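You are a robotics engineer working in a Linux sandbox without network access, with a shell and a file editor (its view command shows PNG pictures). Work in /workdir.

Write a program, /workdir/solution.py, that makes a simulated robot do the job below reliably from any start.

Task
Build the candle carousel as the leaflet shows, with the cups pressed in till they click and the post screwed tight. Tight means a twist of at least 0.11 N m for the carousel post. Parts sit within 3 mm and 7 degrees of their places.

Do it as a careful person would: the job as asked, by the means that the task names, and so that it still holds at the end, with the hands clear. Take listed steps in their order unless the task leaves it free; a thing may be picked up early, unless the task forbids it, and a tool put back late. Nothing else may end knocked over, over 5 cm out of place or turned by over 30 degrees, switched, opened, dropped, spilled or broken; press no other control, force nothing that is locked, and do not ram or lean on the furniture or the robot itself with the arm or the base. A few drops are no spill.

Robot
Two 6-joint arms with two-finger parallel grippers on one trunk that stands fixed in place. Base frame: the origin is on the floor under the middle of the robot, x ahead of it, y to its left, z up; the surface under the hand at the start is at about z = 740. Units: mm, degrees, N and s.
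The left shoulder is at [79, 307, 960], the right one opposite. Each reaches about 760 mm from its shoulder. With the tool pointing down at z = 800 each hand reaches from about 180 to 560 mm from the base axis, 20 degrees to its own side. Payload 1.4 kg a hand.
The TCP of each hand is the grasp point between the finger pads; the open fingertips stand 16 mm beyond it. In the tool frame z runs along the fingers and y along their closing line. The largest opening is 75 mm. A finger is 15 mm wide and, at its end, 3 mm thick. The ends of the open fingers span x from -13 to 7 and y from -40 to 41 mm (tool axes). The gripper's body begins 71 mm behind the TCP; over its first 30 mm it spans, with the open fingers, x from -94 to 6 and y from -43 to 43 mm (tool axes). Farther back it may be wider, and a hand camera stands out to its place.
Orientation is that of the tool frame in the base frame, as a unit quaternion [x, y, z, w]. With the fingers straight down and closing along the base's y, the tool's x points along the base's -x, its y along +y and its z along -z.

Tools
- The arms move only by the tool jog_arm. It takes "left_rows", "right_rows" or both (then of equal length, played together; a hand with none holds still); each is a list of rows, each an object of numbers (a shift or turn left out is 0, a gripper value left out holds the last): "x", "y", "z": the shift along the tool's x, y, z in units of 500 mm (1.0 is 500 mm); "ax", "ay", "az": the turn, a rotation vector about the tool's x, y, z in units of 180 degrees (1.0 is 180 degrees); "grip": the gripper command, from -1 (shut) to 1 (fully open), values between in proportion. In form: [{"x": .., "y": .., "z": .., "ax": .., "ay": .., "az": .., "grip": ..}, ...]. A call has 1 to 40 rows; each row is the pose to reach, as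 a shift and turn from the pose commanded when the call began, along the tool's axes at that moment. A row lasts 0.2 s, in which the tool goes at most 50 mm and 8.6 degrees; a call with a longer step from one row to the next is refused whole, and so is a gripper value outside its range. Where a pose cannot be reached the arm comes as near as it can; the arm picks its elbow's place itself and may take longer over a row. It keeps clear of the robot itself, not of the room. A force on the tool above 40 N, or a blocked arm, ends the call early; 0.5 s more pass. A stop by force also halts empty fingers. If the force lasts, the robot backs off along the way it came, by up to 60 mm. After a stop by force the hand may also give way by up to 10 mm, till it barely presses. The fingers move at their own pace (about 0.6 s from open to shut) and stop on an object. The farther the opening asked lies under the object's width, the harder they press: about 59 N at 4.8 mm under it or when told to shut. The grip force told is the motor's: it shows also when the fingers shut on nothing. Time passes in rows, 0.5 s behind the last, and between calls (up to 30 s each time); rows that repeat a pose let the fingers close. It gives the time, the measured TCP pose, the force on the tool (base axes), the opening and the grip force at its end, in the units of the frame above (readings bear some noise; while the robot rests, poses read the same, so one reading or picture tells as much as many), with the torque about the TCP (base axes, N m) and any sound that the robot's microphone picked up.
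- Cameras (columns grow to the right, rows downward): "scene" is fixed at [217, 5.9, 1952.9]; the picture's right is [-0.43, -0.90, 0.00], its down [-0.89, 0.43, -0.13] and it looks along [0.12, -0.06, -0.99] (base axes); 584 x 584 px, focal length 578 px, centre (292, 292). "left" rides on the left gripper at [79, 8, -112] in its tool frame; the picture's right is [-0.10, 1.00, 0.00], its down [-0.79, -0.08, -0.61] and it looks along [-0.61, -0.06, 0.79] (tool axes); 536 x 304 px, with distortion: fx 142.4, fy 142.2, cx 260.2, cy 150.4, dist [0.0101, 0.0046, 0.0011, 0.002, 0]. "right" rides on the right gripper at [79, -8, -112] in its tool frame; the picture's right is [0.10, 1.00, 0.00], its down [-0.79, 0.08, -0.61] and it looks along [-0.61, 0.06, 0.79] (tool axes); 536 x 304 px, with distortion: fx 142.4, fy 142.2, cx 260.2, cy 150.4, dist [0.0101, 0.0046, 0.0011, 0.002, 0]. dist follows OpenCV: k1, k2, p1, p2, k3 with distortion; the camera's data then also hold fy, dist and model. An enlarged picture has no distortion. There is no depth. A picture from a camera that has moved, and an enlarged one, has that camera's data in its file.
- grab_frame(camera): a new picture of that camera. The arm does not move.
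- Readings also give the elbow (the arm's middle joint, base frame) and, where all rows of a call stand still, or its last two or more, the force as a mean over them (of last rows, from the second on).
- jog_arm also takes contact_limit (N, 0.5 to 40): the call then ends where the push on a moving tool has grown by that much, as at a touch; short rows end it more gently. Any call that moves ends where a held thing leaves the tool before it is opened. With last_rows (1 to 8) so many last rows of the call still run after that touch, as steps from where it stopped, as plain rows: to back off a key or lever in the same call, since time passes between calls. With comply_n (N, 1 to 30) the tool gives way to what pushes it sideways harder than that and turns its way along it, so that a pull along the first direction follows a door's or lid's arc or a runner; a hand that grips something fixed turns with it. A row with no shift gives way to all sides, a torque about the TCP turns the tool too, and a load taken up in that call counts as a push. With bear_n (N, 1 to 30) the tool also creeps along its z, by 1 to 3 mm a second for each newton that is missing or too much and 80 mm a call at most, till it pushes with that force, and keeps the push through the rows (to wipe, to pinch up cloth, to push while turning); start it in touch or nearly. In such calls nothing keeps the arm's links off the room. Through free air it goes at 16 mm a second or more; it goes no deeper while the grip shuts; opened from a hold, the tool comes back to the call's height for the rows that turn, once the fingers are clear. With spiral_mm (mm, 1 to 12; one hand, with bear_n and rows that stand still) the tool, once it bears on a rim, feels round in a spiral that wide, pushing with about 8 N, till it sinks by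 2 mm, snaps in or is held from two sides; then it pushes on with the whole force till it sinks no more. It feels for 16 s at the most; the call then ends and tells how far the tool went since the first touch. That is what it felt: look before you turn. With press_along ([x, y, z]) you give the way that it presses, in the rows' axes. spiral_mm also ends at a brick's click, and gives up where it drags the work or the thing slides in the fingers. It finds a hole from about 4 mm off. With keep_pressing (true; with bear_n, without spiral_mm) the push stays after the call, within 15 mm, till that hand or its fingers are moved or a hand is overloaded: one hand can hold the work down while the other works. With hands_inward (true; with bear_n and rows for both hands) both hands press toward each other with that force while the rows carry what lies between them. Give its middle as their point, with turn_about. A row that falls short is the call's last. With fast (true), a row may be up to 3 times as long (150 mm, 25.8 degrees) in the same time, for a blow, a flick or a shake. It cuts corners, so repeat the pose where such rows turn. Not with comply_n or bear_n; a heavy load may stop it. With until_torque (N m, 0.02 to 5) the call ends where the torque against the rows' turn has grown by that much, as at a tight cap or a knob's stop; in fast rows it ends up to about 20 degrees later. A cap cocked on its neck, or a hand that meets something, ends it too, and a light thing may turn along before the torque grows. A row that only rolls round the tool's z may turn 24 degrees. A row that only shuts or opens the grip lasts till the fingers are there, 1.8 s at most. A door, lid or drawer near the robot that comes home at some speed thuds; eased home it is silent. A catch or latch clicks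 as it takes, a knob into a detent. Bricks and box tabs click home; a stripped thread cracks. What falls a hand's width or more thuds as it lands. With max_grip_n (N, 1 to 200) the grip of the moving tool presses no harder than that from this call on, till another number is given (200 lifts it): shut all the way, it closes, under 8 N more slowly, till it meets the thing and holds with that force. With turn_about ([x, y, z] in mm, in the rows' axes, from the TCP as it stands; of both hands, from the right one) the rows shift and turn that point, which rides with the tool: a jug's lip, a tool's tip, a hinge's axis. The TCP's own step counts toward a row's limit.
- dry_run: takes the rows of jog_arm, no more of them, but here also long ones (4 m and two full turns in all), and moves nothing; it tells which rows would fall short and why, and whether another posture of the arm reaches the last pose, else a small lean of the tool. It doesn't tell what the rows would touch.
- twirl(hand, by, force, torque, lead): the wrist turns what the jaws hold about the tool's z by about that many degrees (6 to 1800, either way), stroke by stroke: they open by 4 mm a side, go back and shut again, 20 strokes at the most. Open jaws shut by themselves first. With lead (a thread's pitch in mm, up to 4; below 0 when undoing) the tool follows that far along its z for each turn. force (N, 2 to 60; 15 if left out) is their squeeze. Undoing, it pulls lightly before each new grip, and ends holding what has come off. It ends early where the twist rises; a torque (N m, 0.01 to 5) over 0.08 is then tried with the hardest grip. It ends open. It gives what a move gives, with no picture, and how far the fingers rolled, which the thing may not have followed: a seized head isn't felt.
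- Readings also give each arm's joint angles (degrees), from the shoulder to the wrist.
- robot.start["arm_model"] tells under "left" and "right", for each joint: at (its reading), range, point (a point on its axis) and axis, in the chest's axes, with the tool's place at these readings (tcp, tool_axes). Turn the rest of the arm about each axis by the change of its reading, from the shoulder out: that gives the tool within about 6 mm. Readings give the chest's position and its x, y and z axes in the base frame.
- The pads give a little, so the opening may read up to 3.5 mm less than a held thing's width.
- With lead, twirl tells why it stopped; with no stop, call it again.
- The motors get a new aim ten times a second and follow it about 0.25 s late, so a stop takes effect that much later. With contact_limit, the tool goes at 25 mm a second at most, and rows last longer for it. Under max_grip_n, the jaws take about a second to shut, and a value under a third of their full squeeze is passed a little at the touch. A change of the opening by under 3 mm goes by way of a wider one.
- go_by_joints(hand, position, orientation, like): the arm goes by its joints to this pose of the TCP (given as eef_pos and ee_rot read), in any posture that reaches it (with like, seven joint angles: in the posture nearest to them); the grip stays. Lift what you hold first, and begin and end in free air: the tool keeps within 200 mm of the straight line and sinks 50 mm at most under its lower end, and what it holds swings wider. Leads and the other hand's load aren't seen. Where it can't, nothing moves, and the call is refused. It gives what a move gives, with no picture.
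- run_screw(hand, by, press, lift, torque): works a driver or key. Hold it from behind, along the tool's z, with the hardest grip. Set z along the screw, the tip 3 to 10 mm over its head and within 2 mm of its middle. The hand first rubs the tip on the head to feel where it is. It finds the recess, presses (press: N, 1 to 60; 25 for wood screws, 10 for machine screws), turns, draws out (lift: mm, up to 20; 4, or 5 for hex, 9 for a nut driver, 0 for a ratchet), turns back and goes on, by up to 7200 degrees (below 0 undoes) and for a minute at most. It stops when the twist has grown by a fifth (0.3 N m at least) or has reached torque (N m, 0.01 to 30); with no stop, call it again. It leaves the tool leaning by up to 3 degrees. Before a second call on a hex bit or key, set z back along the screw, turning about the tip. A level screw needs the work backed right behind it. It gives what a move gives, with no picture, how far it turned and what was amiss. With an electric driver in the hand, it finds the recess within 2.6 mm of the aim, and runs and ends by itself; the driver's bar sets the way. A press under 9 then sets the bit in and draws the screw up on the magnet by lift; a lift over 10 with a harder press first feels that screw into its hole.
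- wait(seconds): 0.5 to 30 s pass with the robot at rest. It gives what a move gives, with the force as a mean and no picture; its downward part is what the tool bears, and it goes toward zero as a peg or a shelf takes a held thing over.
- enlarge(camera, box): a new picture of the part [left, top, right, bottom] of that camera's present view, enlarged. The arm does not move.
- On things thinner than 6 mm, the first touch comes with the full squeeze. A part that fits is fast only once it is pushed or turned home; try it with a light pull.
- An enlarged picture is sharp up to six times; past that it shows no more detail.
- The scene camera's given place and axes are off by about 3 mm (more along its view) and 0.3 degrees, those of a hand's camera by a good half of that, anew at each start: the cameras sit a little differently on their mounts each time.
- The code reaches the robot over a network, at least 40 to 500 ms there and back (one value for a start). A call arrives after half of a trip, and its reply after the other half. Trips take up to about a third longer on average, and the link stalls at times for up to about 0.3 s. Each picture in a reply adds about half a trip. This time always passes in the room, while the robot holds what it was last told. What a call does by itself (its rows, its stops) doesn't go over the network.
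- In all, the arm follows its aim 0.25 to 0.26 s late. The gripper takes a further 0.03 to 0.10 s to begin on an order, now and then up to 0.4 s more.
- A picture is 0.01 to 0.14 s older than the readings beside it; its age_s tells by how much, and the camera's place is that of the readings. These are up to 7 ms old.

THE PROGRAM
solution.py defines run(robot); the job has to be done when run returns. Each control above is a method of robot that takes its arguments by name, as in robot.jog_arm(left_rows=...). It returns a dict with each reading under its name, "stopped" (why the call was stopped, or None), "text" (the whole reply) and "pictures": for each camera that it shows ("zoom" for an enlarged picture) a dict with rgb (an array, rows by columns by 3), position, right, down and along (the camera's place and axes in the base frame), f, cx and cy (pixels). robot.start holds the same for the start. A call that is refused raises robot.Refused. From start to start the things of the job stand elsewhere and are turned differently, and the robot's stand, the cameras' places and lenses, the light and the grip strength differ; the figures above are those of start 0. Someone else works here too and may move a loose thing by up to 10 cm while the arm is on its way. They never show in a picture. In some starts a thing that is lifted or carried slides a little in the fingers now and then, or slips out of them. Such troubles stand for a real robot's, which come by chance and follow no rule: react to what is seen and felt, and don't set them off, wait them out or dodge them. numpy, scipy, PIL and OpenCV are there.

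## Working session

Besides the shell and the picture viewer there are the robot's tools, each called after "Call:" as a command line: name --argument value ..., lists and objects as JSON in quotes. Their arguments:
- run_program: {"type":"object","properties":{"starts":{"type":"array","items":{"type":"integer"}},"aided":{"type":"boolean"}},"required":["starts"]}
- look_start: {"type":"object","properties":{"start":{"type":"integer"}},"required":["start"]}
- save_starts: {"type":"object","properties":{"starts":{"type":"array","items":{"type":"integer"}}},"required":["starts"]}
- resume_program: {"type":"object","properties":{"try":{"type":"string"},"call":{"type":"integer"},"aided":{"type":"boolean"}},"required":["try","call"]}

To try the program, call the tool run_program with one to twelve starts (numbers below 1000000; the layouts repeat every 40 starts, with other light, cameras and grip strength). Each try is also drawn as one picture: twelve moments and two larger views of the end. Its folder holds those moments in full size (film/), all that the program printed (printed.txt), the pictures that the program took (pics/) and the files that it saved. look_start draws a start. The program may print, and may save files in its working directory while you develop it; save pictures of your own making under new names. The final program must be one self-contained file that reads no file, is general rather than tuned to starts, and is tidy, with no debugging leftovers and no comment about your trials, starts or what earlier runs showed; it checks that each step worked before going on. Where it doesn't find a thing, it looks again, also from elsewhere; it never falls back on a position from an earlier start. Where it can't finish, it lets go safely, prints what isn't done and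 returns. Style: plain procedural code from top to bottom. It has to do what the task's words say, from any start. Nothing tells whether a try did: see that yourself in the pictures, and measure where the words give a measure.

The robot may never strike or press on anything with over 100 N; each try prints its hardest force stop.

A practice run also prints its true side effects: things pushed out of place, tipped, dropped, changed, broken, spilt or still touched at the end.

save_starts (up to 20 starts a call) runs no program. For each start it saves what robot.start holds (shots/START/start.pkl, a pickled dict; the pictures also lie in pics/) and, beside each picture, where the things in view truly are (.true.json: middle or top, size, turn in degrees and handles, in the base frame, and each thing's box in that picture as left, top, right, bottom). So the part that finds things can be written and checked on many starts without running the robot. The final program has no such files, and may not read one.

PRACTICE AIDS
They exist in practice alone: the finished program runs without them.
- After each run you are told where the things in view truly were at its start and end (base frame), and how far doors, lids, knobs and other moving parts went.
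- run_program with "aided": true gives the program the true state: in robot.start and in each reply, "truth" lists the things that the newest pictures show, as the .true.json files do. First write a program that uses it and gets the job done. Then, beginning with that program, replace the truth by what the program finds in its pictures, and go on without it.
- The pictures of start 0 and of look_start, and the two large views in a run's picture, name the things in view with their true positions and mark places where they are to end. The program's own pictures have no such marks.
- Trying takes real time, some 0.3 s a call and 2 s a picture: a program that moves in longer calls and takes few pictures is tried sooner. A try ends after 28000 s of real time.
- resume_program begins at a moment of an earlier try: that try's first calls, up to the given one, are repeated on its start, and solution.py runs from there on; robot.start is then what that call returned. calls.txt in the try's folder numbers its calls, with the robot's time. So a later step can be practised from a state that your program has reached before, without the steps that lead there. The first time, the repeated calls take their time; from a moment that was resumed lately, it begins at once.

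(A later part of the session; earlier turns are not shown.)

```bash
cd /workdir; cat src/3_vision.py src/4_arm.py
```

```text
# ---------------------------------------------------------------- pictures

# Log red/green, log blue/green and log brightness, each against the table's.
COLOURS = {"table": (0.0, 0.0, -0.1), "dark": (0.19, -0.2, -0.6), "white": (0.21, -0.27, 0.35),
           "wood": (0.34, -0.5, 0.3), "brown": (0.44, -0.44, -0.15), "brass": (0.43, -1.05, -0.1),
           "red": (1.05, -0.12, -0.3)}
GREY = np.array([0.18, -0.19])
GRIPPER_BODY = [slab((-94, 6), (-62, 62), (-101, -55)), lathe((32, -160), (32, -101)) - [44, 0, 0]]


def colour_shares(camera, rgb):
    """For each pixel, how likely it is to show each of the colours."""
    log = np.log(cv2.GaussianBlur(rgb.astype(np.float32), (0, 0), 0.8) + 6)
    tone = np.dstack([log[..., 0] - log[..., 1], log[..., 2] - log[..., 1], log.mean(2)])
    blue = tone[..., 1] - tone[..., 0] > 0.22
    if blue.mean() > 0.1 or ("table tone", camera) not in state:
        state["table tone", camera] = np.median(tone[blue], 0)
    tone -= state["table tone", camera]
    likelihood = {"steel": 0.0}
    for colour, (red, blue, light) in COLOURS.items():
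        way = np.array([red, blue]) - GREY
        strength = norm(way)
        way /= strength
        spread = 0.03 + 0.2 * strength, 0.025 + 0.06 * strength, 0.45
        a, b = tone[..., 0] - red, tone[..., 1] - blue
        distance = ((a * way[0] + b * way[1]) / spread[0]) ** 2 + ((b * way[0] - a * way[1]) / spread[1]) ** 2
        distance += ((tone[..., 2] - light) / spread[2]) ** 2
        likelihood[colour] = (1 + distance / 8) ** -5.5 / np.prod(spread)
    total = sum(likelihood.values())
    shares = {colour: (value / total).astype(np.float32) for colour, value in likelihood.items()}
    shares["steel"] = shares["dark"] + shares["white"]
    return shares


def camera_pose(raw):
    axes = Rotation.from_matrix(np.column_stack([raw["right"], raw["down"], raw["along"]]))
    return pose_of(axes.as_matrix(), raw["position"])


def project(picture, points):
    seen = put(inv(picture["eye"]), points)
    return seen[..., :2] / np.maximum(seen[..., 2:], 5.0) * picture["f"] + picture["centre"]


def on_level(picture, pixel, height):
    """Where the ray through a pixel meets a level plane."""
    ray = picture["eye"][:3, :3] @ np.r_[(pixel - picture["centre"]) / picture["f"], 1]
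    return picture["eye"][:3, 3] + ray * (height - picture["eye"][2, 3]) / min(ray[2], -0.02)


def pixel_size(picture, point):
    return max(put(inv(picture["eye"]), [point])[0, 2], 20.0) / picture["f"]


def fill(canvas, pixels, value):
    outline = cv2.convexHull(np.round(np.clip(pixels - 0.5, -4000, 4000) * 8).astype(np.int32))
    cv2.fillConvexPoly(canvas, outline, value, cv2.LINE_8, 3)


def develop(camera, raw):
    """Prepare an enlarged picture: the camera's true pose, the colours and what the hand hides."""
    picture = dict(eye=camera_pose(raw), f=raw["f"], centre=np.array([raw["cx"], raw["cy"]]), fingers=[],
                   shares=colour_shares(camera, raw["rgb"]), hidden=np.zeros(raw["rgb"].shape[:2], np.uint8),
                   lab=cv2.GaussianBlur(cv2.cvtColor(raw["rgb"].astype(np.float32) / 255, cv2.COLOR_RGB2Lab),
                                        (0, 0), 0.8))
    if camera in HANDS:
        arm = state[camera]
        picture["joints"] = joints_for(camera, shift(*arm["root"]) @ picture["eye"] @ inv(arm["told mount"]))
        picture["tool"] = tool_at(camera, picture["joints"] + arm["offsets"])
        picture["eye"] = picture["tool"] @ arm["mount"]
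        for corners in [solid[0] for solid in finger_solids(opening_of(camera))] + GRIPPER_BODY:
            corners = put(picture["tool"], corners)
            picture["fingers"].append(ConvexHull(corners).equations)
            fill(picture["hidden"], project(picture, corners), 1)
    shelf = SHELF["point"][SHELF["solid"] == 0]
    shelf = shelf[put(inv(picture["eye"]), shelf)[:, 2] > 20]
    if len(shelf):
        fill(picture["hidden"], project(picture, shelf), 1)
    return picture


def snap(camera, points, margin=8.0):
    """An enlarged picture that takes in the given points."""
    native = state["robot"].start["pictures"][camera]
    eye = tool_of(camera) @ state[camera]["mount"] if camera in HANDS else camera_pose(native)
    view = dict(eye=eye, f=native["f"], centre=np.array([native["cx"], native["cy"]]))
    size = np.array(native["rgb"].shape[1::-1], float)
    pixels = np.clip(project(view, points), 0, size)
    half = np.ptp(pixels, axis=0) / 2 + margin / pixel_size(view, np.mean(points, 0))
    half = size / 2 * np.clip(np.max(2 * half / size), 1 / 6, 0.8)
    middle = np.clip((pixels.min(0) + pixels.max(0)) / 2, half, size - half)
    box = [round(float(value), 1) for value in (*(middle - half), *(middle + half))]
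    return develop(camera, state["robot"].enlarge(camera=camera, box=box)["pictures"]["zoom"])


# ---------------------------------------------------------------- fitting a model to the edges in a picture

def behind(planes, eye, points, grow):
    """Which points a convex solid, grown a little, hides from the eye."""
    height = points @ planes[:, :3].T + planes[:, 3] - grow
    rate = (eye - points) @ planes[:, :3].T
    cross = -height / np.where(abs(rate) < 1e-9, 1e-9, rate)
    return np.min(np.where(rate >= 0, cross, 1), 1) > np.max(np.where(rate < 0, cross, 0), 1) + 1e-4


def visible_edges(model, pose, picture, around):
    """The model's edge points that the picture shows, which of them are outline, and the outline's share in view."""
    eye = picture["eye"][:3, 3]
    own_eye = put(inv(pose), [eye])[0]
    front = [np.sum((own_eye - model["point"]) * model[face], 1) > 0 for face in ("first", "second")]
    outline = front[0] != front[1]
    crease = (np.sum(model["first"] * model["second"], 1) < 0.8) | (model["solid"] < 0)
    index = np.flatnonzero(outline | front[0] & crease)
    for number, planes in enumerate(model["planes"]):
        own = np.maximum(model["solid"][index], 0) == number
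        index = index[own | ~behind(planes, own_eye, model["point"][index], -0.05)]
    whole = outline[index].sum()
    pixels = project(picture, put(pose, model["point"][index]))
    index = index[np.all((pixels > 3) & (pixels < np.array(picture["hidden"].shape[::-1]) - 3), 1)]
    for planes in picture["fingers"]:
        index = index[~behind(planes, eye, put(pose, model["point"][index]), 1.0)]
    ray = put(pose, [model["middle"]])[0] - eye
    for thing in around:
        other, way = MODELS[thing["kind"]], middle_of(thing) - eye
        if norm(way - ray * np.clip(way @ ray / (ray @ ray), 0, 1)) < other["radius"] + model["radius"]:
            into = inv(thing["pose"])
            for planes in other["planes"]:
                index = index[~behind(planes, put(into, [eye])[0], put(into @ pose, model["point"][index]), 0.5)]
    return index, outline[index], outline[index].sum() / max(whole, 1)


def find_edges(model, pose, picture, index, outline, reach):
    """Look across each edge point for the picture's edge: how far off it lies (mm), and how clear it is."""
    points = put(pose, model["point"][index])
    sight = points - picture["eye"][:3, 3]
    across = np.cross(model["along"][index] @ pose[:3, :3].T, sight)
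    across /= norm(across, axis=1, keepdims=True) + 1e-9
    outward = (model["first"] + model["second"])[index] @ pose[:3, :3].T
    across *= np.where(np.sum(across * outward, 1) < 0, -1, 1)[:, None]
    pixels = project(picture, points)
    normal = project(picture, points + model["along"][index] @ pose[:3, :3].T * 0.01) - pixels
    normal = normal[:, ::-1] * [1, -1] / (norm(normal, axis=1, keepdims=True) + 1e-12)
    per_mm = np.sum((project(picture, points + across * 0.01) - pixels) * normal, 1) * 100
    normal *= np.sign(per_mm)[:, None]
    steps = np.arange(-np.ceil(reach) - 2, np.ceil(reach) + 2.1, 0.5)
    lines = (pixels[:, None] + normal[:, None] * steps[:, None] - 0.5).astype(np.float32)

    def sample(image):
        return cv2.remap(image, lines, None, cv2.INTER_LINEAR, borderMode=cv2.BORDER_REPLICATE)

    lab = sample(picture["lab"])
    slope = norm(lab[:, 2:] - lab[:, :-2], axis=2)
    before, here, after = slope[:, 2:-4], slope[:, 3:-3], slope[:, 4:-2]
    clear = np.minimum(here / 6, 1) * (here >= before) * (here >= after)
    colours = np.array([colour for _, colour in model["solids"]])[model["solid"][index]]
    for colour in set(colours):
        own, rows = sample(picture["shares"][colour]), outline & (colours == colour)
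        clear[rows] *= np.minimum((0.2 + own[rows, :-8]) * (1.4 - own[rows, 8:]), 1)
    hole = model["solid"][index] < 0
    inward = np.sum(across * (model["along"][index] @ turn(Z, 90)[:3, :3].T @ pose[:3, :3].T), 1)
    darker = (lab[:, :-8, 0] - lab[:, 8:, 0]) * np.sign(inward)[:, None]
    clear[hole] *= np.clip(darker[hole] / 8, 0, 1)
    best = np.argmax(clear * np.exp(-(steps[4:-4] / reach) ** 2), 1)
    before, here, after, clear = (a[np.arange(len(best)), best] for a in (before, here, after, clear))
    offset = steps[4:-4][best] + np.clip(0.25 * (before - after) / np.minimum(before - 2 * here + after, -1e-6), -1, 1)
    return points, across, offset / np.maximum(abs(per_mm), 1e-6), clear


def fit(model, guess, picture, spread, reach, around=(), axes=None, prior=None):
    """Move a model onto its edges in the picture, from up to reach mm off; gives its pose and a quality of 0 to 1.

    The spread tells how far it may shift along and turn about the given axes, away from the prior pose.
    """
    prior = guess if prior is None else prior
    middle = put(guess, [model["middle"]])[0]
    axes = shift(*middle) if axes is None else axes
    pixel = pixel_size(picture, middle)
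    lever = np.eye(6)
    lever[:3, 3:] = np.radians(np.cross(axes[:3, 3] - guess[:3, 3], np.eye(3)))
    to_axes = np.kron(np.eye(2), axes[:3, :3].T) @ lever / np.array(spread, float)[:, None]
    firm = to_axes.T @ to_axes
    pose, quality = guess, 0.0
    for search in np.r_[np.geomspace(max(reach / pixel, 2.5), 2.5, 6), 2.0, 2.0]:
        index, outline, share = visible_edges(model, pose, picture, around)
        if outline.sum() < 8:
            return pose, 0.0
        points, across, offset, clear = find_edges(model, pose, picture, index, outline, search)
        jacobian = np.c_[across, np.radians(np.cross(points - pose[:3, 3], across))]
        back = np.r_[prior[:3, 3] - pose[:3, 3], as_step(prior @ inv(pose))[3:]]
        noise = np.hypot(0.15, 0.2 * search * pixel)
        trust = clear * model["length"][index] / 4 * np.where(outline | (model["solid"][index] < 0), 1, 0.3)
        step = np.zeros(6)
        for width in (3, 2, 1.5, 1.5):
            weight = trust / noise ** 2 / (1 + ((offset - jacobian @ step) / (width * noise)) ** 2) ** 2
            step = np.linalg.solve(jacobian.T @ (jacobian * weight[:, None]) + firm,
                                   jacobian.T @ (weight * offset) + firm @ back)
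        pose = pose_of(from_step(step)[:3, :3] @ pose[:3, :3], pose[:3, 3] + step[:3])
        hit = np.minimum(clear * 3, 1) * (abs(offset - jacobian @ step) < max(0.9 * pixel, 0.45))
        counted = model["length"][index] * (outline | (model["solid"][index] < 0))
        quality = hit @ counted / counted.sum() * min(1.0, share / 0.25)
    return pose, quality


# ---------------------------------------------------------------- searching a picture for a shape

def match(model, poses, picture, reach, around=()):
    """Slide each of the poses level by up to reach mm, to where its colours fit best; best poses first."""
    middles = put(poses, [model["middle"]])[:, 0]
    pixel = pixel_size(picture, middles.mean(0))
    shrink = max(1.0, model["radius"] / pixel / 28)
    corners = project(picture, put(poses, model["corners"])) / shrink
    border = int(np.ceil(reach / pixel / shrink))
    low = np.floor(corners.min((0, 1))) - 3
    size = (np.ceil(corners.max((0, 1))) + 3 - low).astype(int)
    if size.max() > 400:
        return []
    warp = np.c_[np.eye(2) / shrink, border - low + 0.5 / shrink - 0.5]
    hidden = picture["hidden"].copy()
    colours = sorted({colour for _, colour in model["solids"]})
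    for thing in around:
        for points, colour in MODELS[thing["kind"]]["solids"]:
            if colour in colours and thing["kind"] != "leaflet":
                fill(hidden, project(picture, put(thing["pose"], points)), 1)

    def window(image):
        image = cv2.GaussianBlur(image * (1 - hidden), (0, 0), 0.4 * shrink)
        return cv2.warpAffine(image, warp, tuple(size + 2 * border))

    shares = picture["shares"]
    own = sum(shares[colour] for colour in colours if colour != "steel")
    gains = [window(shares[colour] - 0.3 - 0.7 * shares["table"]) for colour in colours] + [window(-0.7 * own)]
    gains += [window(0.3 - own)] if len(model["holes"]) else []
    ends = np.cumsum([len(points) for points, _ in model["solids"]])[:-1]
    found = []
    for pose, middle, pixels in zip(poses, middles, corners - low):
        labels = np.zeros(size[::-1], np.uint8)
        depths = [norm(put(pose, points).mean(0) - picture["eye"][:3, 3]) for points, _ in model["solids"]]
        pieces = np.split(pixels, ends)
        for k in np.argsort(depths)[::-1]:
            fill(labels, pieces[k], 1 + colours.index(model["solids"][k][1]))
        labels[(cv2.dilate(labels, np.ones((5, 5))) > 0) & (labels == 0)] = len(colours) + 1
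        if pose[:3, 2] @ (picture["eye"][:3, 3] - middle) > 0:
            for hole in model["holes"]:
                fill(labels, project(picture, put(pose, hole[-1])) / shrink - low, len(colours) + 2)
        score = sum(cv2.matchTemplate(gain, (labels == 1 + k).astype(np.float32), cv2.TM_CCORR)
                    for k, gain in enumerate(gains))
        _, best, _, place = cv2.minMaxLoc(score)
        pixel_found = project(picture, [middle])[0] + (np.array(place) - border) * shrink
        found.append((best, shift(*(on_level(picture, pixel_found, middle[2]) - middle)) @ pose))
    return [pose for _, pose in sorted(found, key=lambda entry: -entry[0])]


def patches(picture, colour, height, least_area):
    """The patches of one colour on the table that no known thing explains, as pixel count and place."""
    hidden = picture["hidden"].copy()
    for thing in things:
        for points, _ in MODELS[thing["kind"]]["solids"]:
            fill(hidden, project(picture, put(thing["pose"], points)), 1)
    mask = (picture["shares"][colour] > 0.5) & (cv2.dilate(hidden, np.ones((5, 5))) == 0)
    mask = cv2.morphologyEx(mask.astype(np.uint8), cv2.MORPH_OPEN, np.ones((3, 3)))
    _, _, stats, centres = cv2.connectedComponentsWithStats(mask)
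    found = []
    for pixels, centre in zip(stats[1:, cv2.CC_STAT_AREA], centres[1:]):
        place = on_level(picture, centre + 0.5, TABLE + height)
        on_table = np.all((place[:2] > state["table"][0]) & (place[:2] < state["table"][1]))
        if on_table and pixels * pixel_size(picture, place) ** 2 > least_area:
            found.append((pixels, place))
    return found


# ---------------------------------------------------------------- moving an arm

FRICTION = np.array([0.13, 0.25, 0.2, 0.2, 0.17, 0.2])      # how far each joint stays behind its command
FULL_OPENING = 75.0


def call(control, **arguments):
    state["reading"] = getattr(state["robot"], control)(**arguments)
    return state["reading"]


def joints_of(hand):
    return np.delete(state["reading"][hand + "_joint angles"], 2) + state[hand]["offsets"]


def tool_of(hand):
    return tool_at(hand, joints_of(hand))


def opening_of(hand):
    return state["reading"][hand + "_grip_width"]


def row_of(pose):
    step = as_step(pose)
    return dict(zip(("x", "y", "z", "ax", "ay", "az"), map(float, np.r_[step[:3] / 500, step[3:] / 180])))


def subdivide(hand, path, millimetres, degrees):
    """Cut a path of joint angles into steps in which the tool goes no farther than this."""
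    fine = [np.asarray(path[0])]
    for start, end in zip(path, path[1:]):
        tools = tool_at(hand, np.linspace(start, end, 9))
        steps = inv(tools[:-1]) @ tools[1:]
        angles = Rotation.from_matrix(steps[:, :3, :3]).magnitude()
        count = 8 * max(norm(steps[:, :3, 3], axis=1).max() / millimetres, np.degrees(angles.max()) / degrees)
        fine += list(np.linspace(start, end, int(count) + 2)[1:])
    return np.array(fine)


def follow(hand, path, pace=35.0, **options):
    """Drive through these joint angles, making up for the joints' friction; gives the reply of the last call."""
    arm = state[hand]
    path = subdivide(hand, [joints_of(hand), *path], pace, 6.5) - arm["offsets"]
    for first in range(0, len(path) - 1, 24):
        origin = inv(tool_at(hand, path[first] + arm["slack"]))
        rows = []
        for last, joints in zip(path[first:], path[first + 1:first + 25]):
            arm["slack"] = np.clip(arm["slack"] + 3 * (joints - last), -FRICTION, FRICTION)
            rows.append(row_of(origin @ tool_at(hand, joints + arm["slack"])))
        reply = call("jog_arm", **{hand + "_rows": rows + rows[-1:]}, **options)
        if reply["stopped"]:
            arm["slack"] = np.zeros(6)
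            break
    return reply


def line_to(hand, goal):
    """The joint angles along a straight move of the tool."""
    start = tool_of(hand)
    step = as_step(inv(start) @ goal)
    count = int(max(norm(step[:3]) / 8, norm(step[3:]) / 4)) + 1
    path = joints_for(hand, np.array([start @ from_step(step * (k + 1) / count) for k in range(count)]))
    if not np.all(joint_room(hand, path) > 0):
        raise Trouble("out of the arm's reach")
    return path


def move(hand, goal, pace=12.0):
    """Move the tool straight through free air."""
    stopped = follow(hand, line_to(hand, goal), pace)["stopped"]
    if stopped:
        raise Trouble(f"the {hand} arm was stopped: {stopped}")


def settle(hand, goal, within=0.5, point=(0, 0, 0)):
    """Move straight, then correct by the readings till this point of the tool is on its goal."""
    for _ in range(6):
        move(hand, goal)
        if norm(put(tool_of(hand), [point]) - put(goal, [point])) < within:
            return


def set_fingers(hand, opening, squeeze=200):
    grip = float(np.clip(2 * opening / FULL_OPENING - 1, -1, 1))
    call("jog_arm", **{hand + "_rows": [dict(grip=grip)]}, max_grip_n=squeeze)
    return opening_of(hand)


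# ---------------------------------------------------------------- keeping clear

SHELF = make_model([(slab((-80, 170), (-430, 430), (812, 877)), "dark"),
                    (lathe((45, 877), (45, 1500), count=12), "dark")]
                   + [(lathe((58, 877), (58, 1015), count=12) + [60, y, 0], "dark") for y in (-300, 300)], step=30)
FOREARM_BALLS = np.array([(0, 0, 0, 48)] + [(x, 0, ELBOW_OFFSET, 42) for x in (20, 70, 120, 170, 210)], float)
WRIST_BALLS = np.array([(0, -22, 0, 42), (0, 22, 0, 42), (25, 0, 50, 40), (WRIST, 0, 55, 42), (WRIST, 0, 0, 38)], float)


def finger_balls(opening):
    """Balls (x, y, z, radius) that fill the fingers, in the tool frame."""
    balls = []
    for z in (14.8, 12.5, 10, 7, 4, 0, -4, -9, -15, -22, -30, -40, -50, -60):
        back = np.interp(z, (-57, -45, -12, 14, 16), (-90, -60, -29, -8, -6))
        inner, outer = np.interp(z, (-60, -12, 14), (2.3, 0.7, 0.25)), np.interp(z, (-60, -12, 15), (27, 7.4, 2.7))
        radius = (outer - inner) / 2
        for x in np.linspace(back + radius, 6.3 - radius, 2 + int((6.3 - back - 2 * radius) / max(4, 1.7 * radius))):
            balls += [(x, side * (opening / 2 + inner + radius), z, radius) for side in (-1, 1)]
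    return np.array(balls)


def hand_balls(hand, opening):
    """The whole hand, thickened the more the farther from the fingertips."""
    camera = state[hand]["mount"][:3, 3]
    body = [(x, y, -84, 18) for x in (-80, -56, -32, -8) for y in (-36, -12, 12, 36)]
    neck = [(-44, 0, z, 32) for z in (-115, -140)]
    stalk = [(x, camera[1], -112, 9) for x in (5, 20, 35, 50, 62)] + [(*camera, 16)]
    balls = np.vstack([finger_balls(opening), body, neck, stalk])
    balls[:, 3] += 0.025 * norm(balls[:, :3] - [0, 0, 14], axis=1)
    return balls


def part_balls(kind, in_hand):
    points = MODELS[kind]["point"]
    points = put(in_hand, points[np.unique(np.round(points / 5), axis=0, return_index=True)[1]])
    return np.c_[points, np.ones(len(points))]


def arm_balls(hand, joints, carried):
    """Centres and radii of the balls that fill forearm, wrist and what the wrist carries."""
    _, fore, wrist, tool = links(hand, joints)
    groups = (fore, FOREARM_BALLS), (wrist, WRIST_BALLS), (tool, carried)
    return (np.concatenate([put(frame, balls[:, :3]) for frame, balls in groups], -2),
            np.concatenate([balls[:, 3] for _, balls in groups]))


def model_gaps(centres, radii, obstacles, far=25.0):
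    """For each set of balls, its gap to the nearest of the obstacles (model, pose)."""
    gaps = np.full(len(centres), far)
    reach = radii[:, None] + far
    low, high = (centres - reach).min(1), (centres + reach).max(1)
    for model, pose in obstacles:
        for (corners, _), planes in zip(model["solids"], model["planes"]):
            corners = put(pose, corners)
            sets = np.flatnonzero(np.all((high > corners.min(0)) & (low < corners.max(0)), 1))
            near = np.all(abs(centres[sets] - (corners.min(0) + corners.max(0)) / 2)
                          < np.ptp(corners, axis=0) / 2 + reach, 2)
            row, ball = np.nonzero(near)
            if len(row):
                points = put(inv(pose), centres[sets[row], ball])
                np.minimum.at(gaps, sets[row], np.max(points @ planes[:, :3].T + planes[:, 3], 1) - radii[ball])
    return gaps


def placed(some_things):
    return [(MODELS[thing["kind"]], thing["pose"]) for thing in some_things]


def other_hand(hand):
    return HANDS[1 - HANDS.index(hand)]


def parked(hand):
    return joints_for(hand, shift(300, 390 * SIDE[hand], 1060) @ pointing(20 * SIDE[hand], 20))


def gaps_at(hand, joints, carried, around, other_joints=None):
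    """For each posture, the arm's gap to things, wall and robot, and its height over the table."""
    centres, radii = arm_balls(hand, joints, carried)
    heights = np.min(centres[..., 2] - radii, 1) - state["floor"]
    gaps = model_gaps(centres, radii, placed(around) + [(SHELF, np.eye(4))])
    gaps = np.minimum(gaps, state["wall"] - np.max(centres[..., 1] + radii, 1))
    centres, radii = centres[:, radii > 14], radii[radii > 14]
    other = other_hand(hand)
    other_joints = parked(other) if other_joints is None else other_joints
    other_centres, other_radii = arm_balls(other, other_joints, hand_balls(other, FULL_OPENING))
    for centre, radius in zip(other_centres[other_radii > 14], other_radii[other_radii > 14]):
        gaps = np.minimum(gaps, np.min(norm(centres - centre, axis=2) - radii, 1) - radius - 30)
    own = put(inv(links(hand, joints)[0]), centres[:, len(FOREARM_BALLS):])
    own[..., 2] -= np.clip(own[..., 2], 0, UPPER_ARM)
    gaps = np.minimum(gaps, np.min(norm(own, axis=2) - radii[len(FOREARM_BALLS):], 1) - 45)
    return np.c_[gaps, heights]


def carried_by(hand):
    arm = state[hand]
    load = [part_balls(arm["load"]["kind"], arm["in hand"])] if arm["load"] else []
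    return np.vstack([hand_balls(hand, opening_of(hand))] + load)


def joint_room(hand, joints):
    """How many degrees a posture is from the nearest joint limit or the stretched elbow."""
    told = joints - state[hand]["offsets"]
    room = np.minimum(told - JOINT_LOW, JOINT_HIGH - told)
    room[..., 2] = np.minimum(room[..., 2], told[..., 2] - 22)
    return np.nan_to_num(room.min(-1), nan=-1.0)


def route(hand, goal):
    """A path of joint angles through free air to the goal posture."""
    start, carried, around = joints_of(hand), carried_by(hand), others(state[hand]["load"])
    ends, other_joints = np.array([start, goal]), joints_of(other_hand(hand))
    end_tools, end_gaps = tool_at(hand, ends), gaps_at(hand, ends, carried, around, other_joints)

    def clear(joints):
        """Wide gaps are asked for, except close to an end that is tight itself."""
        away = norm(tool_at(hand, joints)[:, None, :3, 3] - end_tools[:, :3, 3], axis=2)
        wanted = np.min(end_gaps - 1.5 + np.maximum(away[..., None] - 12, 0) * [0.12, 0.4], 1)
        return np.all(gaps_at(hand, joints, carried, around, other_joints) >= np.minimum(wanted, [16, 60]), 1)

    if clear(subdivide(hand, ends, 8, 3)).all():
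        return [goal]
    rises = shift(z=np.array([25.0, 60, 110, 170, 240]))[:, None] @ end_tools
    backs = end_tools @ shift(z=-np.array([30.0, 70, 130]))[:, None]
    nodes = np.vstack([joints_for(hand, rises).reshape(-1, 6), joints_for(hand, backs).reshape(-1, 6)])
    for count, scatter in ((40, 10), (120, 18), (300, 28)):
        between = start + dice.uniform(-0.1, 1.1, (count, 1)) * (goal - start)
        nodes = np.vstack([nodes, between + dice.normal([0, -scatter, -scatter / 2, 0, 0, 0], scatter, (count, 6))])
        nodes = nodes[joint_room(hand, nodes) > 3]
        nodes = nodes[clear(nodes)]
        points = np.vstack([ends, nodes])
        lengths = norm((points[:, None] - points) * [1, 1, 0.8, 0.5, 0.5, 0.4], axis=2) + 5
        checked = set()
        while len(checked) < 2 * count:
            before = dijkstra(lengths, indices=0, return_predecessors=True)[1]
            if before[1] < 0:
                break
            chain = [1]
            while chain[0] != 0:
                chain.insert(0, before[chain[0]])
            for edge in zip(chain, chain[1:]):
                if edge not in checked:
                    checked.add(edge)
                    if not clear(subdivide(hand, points[list(edge)], 8, 3)).all():
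                        lengths[edge] = lengths[edge[::-1]] = np.inf
                        break
            else:
                return list(points[chain[1:]])
    raise Trouble(f"no free way for the {hand} arm")


def travel(hand, goal):
    """Take the arm through free air to the goal posture."""
    stopped = follow(hand, route(hand, goal), 35.0 if state[hand]["load"] is None else 25.0)["stopped"]
    if stopped:
        raise Trouble(f"the {hand} arm was stopped: {stopped}")


def park(hand):
    if norm(joints_of(hand) - parked(hand)) > 12:
        travel(hand, parked(hand))
```

```bash
cd /workdir; cat src/5_survey.py src/6_x.py
```

```text
# ---------------------------------------------------------------- finding the things

def resting(height, pitch=0.0, roll=0.0):
    return shift(z=TABLE + height) @ turn(Y, pitch) @ turn(X, roll)


ALL_ROUND = np.arange(0.0, 360, 12)
# How each kind can lie on the table, the likeliest way first, and the turns that look different.
RESTING = {
    "base": [(resting(BASE_HEIGHT), np.arange(0.0, 90, 7.5))],
    "full rack": [(resting(0), np.arange(0.0, 360, 6))],
    "vane rack": [(resting(0), np.arange(0.0, 180, 4))],
    "hub": [(resting(17), np.arange(0.0, 60, 7.5)), (resting(26.4, 143), ALL_ROUND[::2]), (resting(27, 180), [0])],
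    "cup": [(resting(13), [0]), (resting(15, 180), [0]), (resting(14, 48), ALL_ROUND[::2]),
            (resting(16, 117.5), ALL_ROUND[::2])],
    "candle": [(resting(6.5, 90), ALL_ROUND), (resting(0), [0])],
    "post": [(resting(10, 90), np.arange(0.0, 360, 6)), (resting(0), [0])],
    "vane": [(resting(*way), ALL_ROUND) for way in ((6.2, -3.7, -76), (26, 0, 0), (7, -8.3, 90), (18.5, 6.6, 144),
                                                    (11.5, 11, 10), (12, -20, -35), (22, 15, -70))],
}
# The colour that gives each kind away, its height, its least area, and how far it may lie from the middle.
CLUES = {"base": ("brown", 20, 7000, 45), "full rack": ("wood", 25, 2500, 90), "vane rack": ("wood", 25, 2500, 90),
         "hub": ("brown", 20, 1500, 25), "cup": ("brass", 15, 150, 18), "candle": ("red", 8, 150, 25),
         "post": ("wood", 10, 1000, 50), "vane": ("steel", 15, 130, 32)}
GOOD_FIT = 0.55


def corners_of(thing):
    return put(thing["pose"], MODELS[thing["kind"]]["corners"])


def resting_ways(kind, place, around):
    """How a thing of this kind may lie at a place: only vanes and what has fallen lie in more than one way."""
    if kind not in state["fallen"] and kind != "vane":
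        return RESTING[kind][:1]
    levels = [0.0] + [height for support, height in (("base", BASE_HEIGHT), ("vane rack", 26), ("candle rack", 28))
                      if kind in state["fallen"] and model_gaps(place[None, None], np.zeros(1), placed(
                          [thing for thing in around if thing["kind"] == support]))[0] < 20]
    return [(shift(z=level) @ rest, yaws) for level in levels for rest, yaws in RESTING[kind]]


def recognise(kind, picture, place, around, reach=None):
    """The pose and quality of the best fitting thing of this kind near a place."""
    model, best = MODELS[kind], (None, 0.0)
    for rank, (rest, yaws) in enumerate(resting_ways(kind, place, around)):
        turns = turn(Z, np.array(yaws, float))
        middles = put(turns @ rest, [model["middle"]])[:, 0]
        poses = shift(*(on_level(picture, project(picture, [place])[0], middles[0, 2]) - middles).T) @ turns @ rest
        loose = (3, 1.5, 1.5) if tilt_of(rest) < 1 and kind != "base" else (8, 6, 6)
        spread, search = (15, 15, *loose, 15), 2.5 + model["radius"] / 12
        for guess in match(model, poses, picture, reach or CLUES[kind][3], around)[:2]:
            pose, quality = fit(model, guess, picture, spread, search, around)
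            if len(yaws) > 1 and len(model["holes"]) and tilt_of(pose) < 15:
                guess = (match(model, pose @ turns, picture, 2, around) + [pose])[0]
                pose, quality = fit(model, guess, picture, spread, search, around)
            if quality - 0.05 * (rank > 0) > best[1]:
                best = pose, quality - 0.05 * (rank > 0)
        if best[1] > 0.85:
            break
    return best


def collect(kind, count, pictures):
    """Add things of one kind that the pictures show, the best seen first, till there are this many."""
    colour, height, area, _ = CLUES[kind]
    clues = [(pixels, place, picture) for picture in pictures for pixels, place in patches(picture, colour, height, area)]
    found = []
    for _, place, picture in sorted(clues, key=lambda clue: -clue[0])[:40]:
        if all(norm(place - seen) > 22 or merit < 0.55 for merit, _, seen in found):
            pose, quality = recognise(kind, picture, place, things)
            if quality > GOOD_FIT:
                found.append((quality - 0.25 * pixel_size(picture, place), pose, place))
    model = MODELS[kind]
    for _, pose, _ in sorted(found, key=lambda entry: -entry[0]):
        middle = put(pose, [model["middle"]])[0]
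        apart = all(norm(middle - middle_of(thing)) > 25 for thing in all_of(kind))
        if apart and len(all_of(kind)) < count:
            add_thing(kind, pose)
    return len(all_of(kind)) == count


def look_at(hand, point, distance, unlike=()):
    """Bring the hand's camera to where it sees a point from steeply above, and otherwise than from the given postures."""
    bearing = np.degrees(np.arctan2(*(point - arm_root(hand)[:3, 3])[1::-1]))
    swing, tilt, off_axis, farther = grid(np.arange(-90, 91, 22.5), np.arange(-40, 51, 6), (10, 17, 24),
                                          (1, 1.1, 1.25, 1.45, 1.7))
    tools = pointing(bearing + swing, tilt)
    sight = (tools @ turn(Y, -off_axis))[:, :3, 2]
    tools[:, :3, 3] = point - sight * (distance * farther)[:, None] - put(tools, [state[hand]["mount"][:3, 3]])[:, 0]
    joints = joints_for(hand, tools)
    cost = np.degrees(np.arccos(-sight[:, 2])) + 50 * (farther - 1) + 0.15 * abs(swing) + 0.2 * off_axis
    for posture in unlike:
        cost += 80 * np.exp(-(norm(joints - posture, axis=1) / 70) ** 2)
    usable = np.flatnonzero(joint_room(hand, joints) > 5)
    gaps = gaps_at(hand, joints[usable], carried_by(hand), others(state[hand]["load"])) if len(usable) else 0
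    usable = usable[np.all(gaps > np.array([20, 60 if state["floor"] == TABLE else 0]), -1)]
    if not len(usable):
        raise Trouble(f"the {hand} camera cannot be brought to look there")
    best = joints[usable[np.argmin(cost[usable])]]
    park(other_hand(hand))
    travel(hand, best)
    return best


def nearer_hand(point):
    return "left" if point[1] > 0 else "right"


def table_pictures(round_number):
    """Pictures that cover the table; each round looks from other places."""
    pictures = []
    for hand in HANDS:
        for x in (230, 400, 570):
            spot = np.array([x, 280 * SIDE[hand], TABLE]) + (dice.uniform(-70, 70, 3) * [1, 1.5, 0] if round_number else 0)
            seen = state.setdefault(("seen from", hand, x), [])
            seen.append(look_at(hand, spot, 340, seen[-2:]))
            pictures += [snap(hand, spot + slab((-110, 160), ys, [0])) for ys in ((-400, 30), (-30, 400))]
    return pictures


def map_table(pictures):
    """Find the table's edges, the wall beside it and the leaflet on it, from where the table's colour shows."""
    xs, ys = np.arange(60.0, 1040, 4), np.arange(-900.0, 800, 4)
    cells = np.column_stack(grid(xs, ys, [TABLE]))
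    blue = np.zeros((len(xs), len(ys)), np.float32)
    for picture in pictures:
        pixels = project(picture, cells).reshape(len(xs), len(ys), 2).astype(np.float32)
        blue = np.maximum(blue, cv2.remap(picture["shares"]["table"] * (1 - picture["hidden"]), pixels, None,
                                          cv2.INTER_LINEAR))
    across, along = ys[(blue > 0.6).sum(0) > 35], xs[(blue > 0.6).sum(1) > 50]
    state["table"] = np.array([[min(along.min(), 170), across.min()], [along.max() + 100, across.max()]])
    state["wall"] = across.max() + 100
    foot = np.ones((21, 121), np.float32)
    foot[10:, 8:-8] = -1
    best = []
    for yaw in np.arange(-12.0, 13, 2):
        canvas = cv2.warpAffine(np.pad(foot, ((15, 15), (0, 0))), cv2.getRotationMatrix2D((60, 25), yaw, 1), (121, 51))
        _, score, _, (column, row) = cv2.minMaxLoc(cv2.matchTemplate(blue - 0.5, canvas, cv2.TM_CCORR)[100:])
        best.append((score, xs[100 + row + 25] - 6, ys[column + 60], yaw))
    _, x, y, yaw = max(best)
    add_thing("leaflet", shift(x, y, TABLE) @ turn(Z, yaw))


def find_all(wanted, pictures):
    """Collect the wanted numbers of things; while some are missing, look again from elsewhere."""
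    for round_number in range(1, 5):
        if all([len(all_of(kind)) == count or collect(kind, count, pictures) for kind, count in wanted.items()]):
            return True
        if round_number < 4:
            pictures += table_pictures(round_number)
            pictures += [snap("scene", slab((x, x + 330), (y, y + 330), [TABLE])) for x in (150, 450)
                         for y in (-690, -380, -70, 240)] if round_number == 2 else []
    return False


# ---------------------------------------------------------------- calibration

def set_up(robot):
    state.clear()
    things.clear()
    state.update(robot=robot, reading=robot.start, floor=TABLE + 232, wall=560.0, sightings=[], fallen=set(),
                 table=np.array([[90.0, -850], [1000, 700]]))
    for hand in HANDS:
        arm = state[hand] = dict(offsets=np.zeros(6), root=np.zeros(3), slack=np.zeros(6), load=None)
        arm["mount"] = arm["told mount"] = inv(tool_of(hand)) @ camera_pose(robot.start["pictures"][hand])


def calibrate_camera(hand):
    """Find where the camera really sits on the hand, from how it sees the fingertips."""
    picture = snap(hand, put(tool_of(hand), slab((-30, 6), (-48, 48), (-20, 16))))
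    picture["fingers"] = []
    model = make_model(finger_solids(opening_of(hand))[:2], step=0.8)
    guesses = picture["tool"] @ shift(*grid((-2.5, 2.5), (-2.5, 2.5), [0]))
    pose, quality = max((fit(model, guess, picture, (3, 3, 3, 0.02, 0.02, 0.02), 4, prior=picture["tool"])
                         for guess in guesses), key=lambda result: result[1])
    if quality > 0.4:
        state[hand]["mount"] = inv(pose) @ picture["eye"]
    return quality > 0.4


def solve_offsets(base):
    """Choose the offsets of the arms' joints and roots so that all sightings agree on one base, lying level."""
    def base_pose(values):
        return shift(values[18], values[19], TABLE + BASE_HEIGHT) @ turn(Z, values[20])

    def errors(values):
        parts = []
        for hand, joints, seen in state["sightings"]:
            own = values[:18].reshape(2, 9)[HANDS.index(hand)]
            error = inv(base_pose(values)) @ shift(*(own[6:] - state[hand]["root"])) @ tool_at(hand, joints + own[:6])
            error = error @ seen @ turn(Z, -90 * np.round(yaw_of(error @ seen) / 90))
            parts.append(as_step(error) / [1, 1, 1, 0.35, 0.35, 0.45])
        return np.concatenate(parts + [values[:18] / np.tile([1.5, 2, 2, 3, 3, 3, 12, 12, 8], 2)])

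    start = [np.r_[state[hand]["offsets"], state[hand]["root"]] for hand in HANDS]
    start = np.r_[np.ravel(start), base["pose"][:2, 3], yaw_of(base["pose"])]
    values = least_squares(errors, start, loss="soft_l1", f_scale=1.5).x
    for hand, own in zip(HANDS, values[:18].reshape(2, 9)):
        state[hand].update(offsets=own[:6], root=own[6:])
    base["pose"] = base_pose(values)


def calibrate_arm(hand, base, distances):
    """Look at the base from several sides and distances, and correct the joints' readings by it."""
    postures = [joints + state[hand]["offsets"] for side, joints, _ in state["sightings"] if side == hand]
    sighted = 0
    for distance in distances * 2:
        postures.append(look_at(hand, base["pose"][:3, 3], distance, postures))
        picture = snap(hand, corners_of(base), 15 if sighted else 40)
        pose, quality = recognise("base", picture, middle_of(base), others(base), 60)
        if quality > GOOD_FIT:
            pose, quality = fit(MODELS["base"], pose, picture, (30, 30, 30, 10, 10, 10), 2, others(base))
            state["sightings"].append((hand, picture["joints"], inv(picture["tool"]) @ pose))
            solve_offsets(base)
            sighted += 1
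        if sighted == len(distances):
            return
    if sighted < 2:
        raise Trouble(f"the {hand} camera does not see the base well enough")


def survey():
    """Calibrate both arms and find everything on the table."""
    for hand in HANDS:
        follow(hand, [joints_of(hand) - [0, 10, 0, 0, 0, 0]])
    for hand in HANDS:
        park(hand)
    for hand in HANDS:
        set_fingers(hand, FULL_OPENING)
        for x in (400, 300, 500):
            look_at(hand, np.array([x, 100 * SIDE[hand], TABLE]), 400)
            if calibrate_camera(hand):
                break
        else:
            raise Trouble(f"the {hand} camera does not see the fingers")
    if not find_all({"base": 1}, [snap("right", slab((280, 680), (-300, 200), [TABLE]))]):
        raise Trouble("the base was not found")
    base = all_of("base")[0]
    for hand in HANDS[::-1]:
        calibrate_arm(hand, base, [340, 340, 400, 340])
    state["floor"] = TABLE + 212
    pictures = table_pictures(0)
    map_table(pictures)
    complete = find_all({"full rack": 1, "vane rack": 1, "hub": 1, "cup": 4, "vane": 6}, pictures)
    if not all_of("full rack"):
        raise Trouble("the rack with the candles was not found")
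    rack = all_of("full rack")[0]
    rack["kind"] = "candle rack"
    for kind, seat in [("post", RACKED_POST)] + [("candle", seat) for seat in RACKED_CANDLES]:
        add_thing(kind, rack["pose"] @ seat, rack)
    state["floor"] = TABLE
    for hand in HANDS[::-1]:
        calibrate_arm(hand, base, [220, 220, 260])
    return complete


# ---------------------------------------------------------------- choosing grasps

PAD = np.array([(-6, 0, 16), (4.7, 0, 16), (6.3, 0, 14), (6.3, 0, -12), (-29, 0, -12), (-8, 0, 14)])


def pinches(frame, width, leans, floor, depth=9.5):
    """Grasps (tool pose, width) that close along a frame's y and lean from its -z, the fingertips above a floor."""
    tools = pointing(0, np.array(leans, float)) @ shift(1, 0, -depth)
    rise = np.maximum(0, floor - put(tools, PAD)[..., 2].min(1))
    return [(tool, width) for tool in frame @ shift(z=rise) @ tools]


LEANS = np.arange(-40, 61, 10)
VANE_CORNER = shift(0, -2.5, 15) @ turn(X, 35)
GRASPS = {
    "post": pinches(shift(z=146), 20, np.arange(-40, 91, 10), -20),
    "cup": pinches(shift(z=8), 21, np.arange(-40, 91, 10), -6.5),
    "candle": pinches(shift(z=48), 13, np.arange(-40, 91, 10), -20),
    "hub": pinches(shift(z=15), 22, np.arange(-40, 91, 10), -12),
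    "vane": pinches(VANE_CORNER @ turn(Z, 90), 16, np.arange(-20, 71, 7.5), -2.3, 11)
    + pinches(VANE_CORNER @ turn(Z, -90), 16, -np.arange(-20, 71, 7.5), -2.3, 11)
    + pinches(shift(-1, 0, 10), 12, np.arange(-30, 51, 10), -7)
    + pinches(shift(-1, 0, 10) @ turn(Z, 180), 12, np.arange(-30, 51, 10), -7),
}
# What each part goes on, its seats there, how deep it goes in, and how high above the seat the hand waits.
PARTS = {
    "post": dict(support="base", seats=[np.eye(4)], depth=13, hover=45),
    "cup": dict(support="base", seats=CUP_HOLES @ shift(z=3.2), depth=9.8, hover=35),
    "candle": dict(support="cup", seats=[shift(z=2)], depth=13, hover=45),
    "hub": dict(support="post", seats=[shift(z=179)], depth=31, hover=55),
    "vane": dict(support="hub", seats=SOCKETS, depth=12, hover=35),
}
FINGER_ROOM = 12.0       # how much wider than the part the fingers open


def spins_of(kind, step=15):
    return turn(Z, np.arange(0.0, 1 if kind == "vane" else 360, step))


def rate(hand, tools, width, hover, around):
    """The cost of coming straight down to each of these tool poses; infinite where it cannot be done."""
    joints = joints_for(hand, shift(z=np.array([0, 0.45, 1]) * hover)[:, None] @ tools)
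    room = joint_room(hand, joints).min(0)
    usable = np.flatnonzero((room > 3) & (tools[:, 2, 2] < -0.3))
    cost = np.full(len(tools), np.inf)
    if len(usable):
        balls = hand_balls(hand, width + FINGER_ROOM)
        gap, height = gaps_at(hand, joints[:, usable].reshape(-1, 6), balls, around).reshape(3, -1, 2).min(0).T
        sight = tools[usable, :3, :3] @ (state[hand]["mount"][:3, 3] - [0, 0, 10])
        slant = np.degrees(np.arccos(sight[:, 2] / norm(sight, axis=1)))
        price = (np.maximum(14 - room[usable], 0) ** 2 / 4 + 3 * np.maximum(8 - gap, 0) + np.maximum(slant - 40, 0) ** 2 / 40
                 + (180 - tilt_of(tools[usable])) ** 2 / 150 + abs(joints[0, usable, 4:] - [90, 0]).sum(1) / 30)
        cost[usable] = np.where((gap > 0.5) & (height > 0.5), price, np.inf)
    return cost


def rate_grasps(hand, kind, grasps, poses, around):
    """For each pose of a part and each grasp, the least cost and the tool pose that gives it."""
    costs, best_tools = [], []
    for grasp, width in grasps:
        tools = np.array(poses)[:, None] @ spins_of(kind) @ grasp
        cost = rate(hand, tools.reshape(-1, 4, 4), width, PARTS[kind]["hover"], around).reshape(tools.shape[:2])
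        costs.append(cost.min(1))
        best_tools.append(tools[np.arange(len(tools)), cost.argmin(1)])
    return np.stack(costs, 1), np.stack(best_tools, 1)


def free_seats(kind):
    """The supports and seats that still wait for a part of this kind."""
    supports = [thing for thing in all_of(PARTS[kind]["support"]) if thing["done"]]
    return [(support, seat) for support in supports for seat in PARTS[kind]["seats"]
            if all(norm((thing["pose"] - support["pose"] @ seat)[:3, 3]) > 12 for thing in all_of(kind) if thing["done"])]


# ---------------------------------------------------------------- taking a part

def measure(thing, picture, spread, reach=3.0):
    """Correct a thing's pose by a picture; tells whether it shows where it is expected."""
    pose = thing["pose"]
    prior = shift(*pose[:3, 3]) @ turn(Z, yaw_of(pose)) if thing["kind"] != "vane" and tilt_of(pose) < 10 else pose
    pose, quality = fit(MODELS[thing["kind"]], prior, picture, spread, reach, others(thing))
    if quality > GOOD_FIT:
        relocate(thing, pose)
    return quality > GOOD_FIT


def measure_load(hand, picture):
    """Find how the part sits between the fingers; it may have slid along them or turned about their closing line."""
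    arm = state[hand]
    part, tool = arm["load"], picture["tool"]
    model, axes = MODELS[part["kind"]], tool @ shift(z=10)
    pose, quality = fit(model, tool @ arm["in hand"], picture, (1.5, 0.6, 1.5, 1, 2, 1.5), 3, axes=axes)
    if quality > GOOD_FIT:
        arm["in hand"] = inv(tool) @ pose
    relocate(part, tool @ arm["in hand"])
    return quality > GOOD_FIT


def approach(hand, part, grasp, width):
    """Bring the open fingers round a part, correcting by the camera on the way down."""
    hover = PARTS[part["kind"]]["hover"]
    park(other_hand(hand))
    set_fingers(hand, width + FINGER_ROOM)
    travel(hand, joints_for(hand, shift(z=hover) @ part["pose"] @ grasp))
    for height in (hover, 14, 0):
        tool = part["pose"] @ grasp
        settle(hand, shift(z=height) @ tool, 0.7 if height == 0 else 3)
        if height:
            if not measure(part, snap(hand, corners_of(part)), (4, 4, 0.8, 0.15, 0.15, 2), 5):
                raise Trouble(f"the {part['kind']} is not where it was seen")


def pick(hand, part, grasp, width):
    approach(hand, part, grasp, width)
    opening = set_fingers(hand, 0)
    if not width - 4.5 < opening < width + 2:
        set_fingers(hand, width + FINGER_ROOM)
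        move(hand, shift(z=PARTS[part["kind"]]["hover"]) @ tool_of(hand))
        raise Trouble(f"the fingers missed the {part['kind']}")
    part["on"] = None
    state[hand].update({"load": part, "in hand": inv(grasp), "width": width})
    move(hand, shift(z=PARTS[part["kind"]]["hover"]) @ tool_of(hand))


def corners_held(hand):
    return put(tool_of(hand) @ state[hand]["in hand"], MODELS[state[hand]["load"]["kind"]]["corners"])


def line_up(hand, support, seat, height, within):
    """Hold the part this high above its seat, correcting by what the camera shows of both."""
    arm = state[hand]
    for _ in range(5):
        if not measure_load(hand, snap(hand, corners_held(hand))):
            raise Trouble(f"the {arm['load']['kind']} does not show between the fingers")
        if not measure(support, snap(hand, corners_of(support)), (4, 4, 1.5, 0.4, 0.4, 2), 5):
            raise Trouble(f"the {support['kind']} is not where it was seen")
        goal = support["pose"] @ shift(z=height) @ seat
        error = as_step(inv(goal) @ arm["load"]["pose"])
        if norm(error[:2]) < within and abs(error[2]) < 3 * within and norm(error[3:]) < 2 * within:
            return
        settle(hand, goal @ inv(arm["in hand"]), 0.4, arm["in hand"][:3, 3])


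def let_go(hand):
    arm = state[hand]
    part, arm["load"] = arm["load"], None
    set_fingers(hand, arm["width"] + FINGER_ROOM)
    move(hand, shift(z=PARTS[part["kind"]]["hover"]) @ tool_of(hand))


def run(robot):
    set_up(robot)
    print(survey())
    all_of("base")[0]["done"] = True
```

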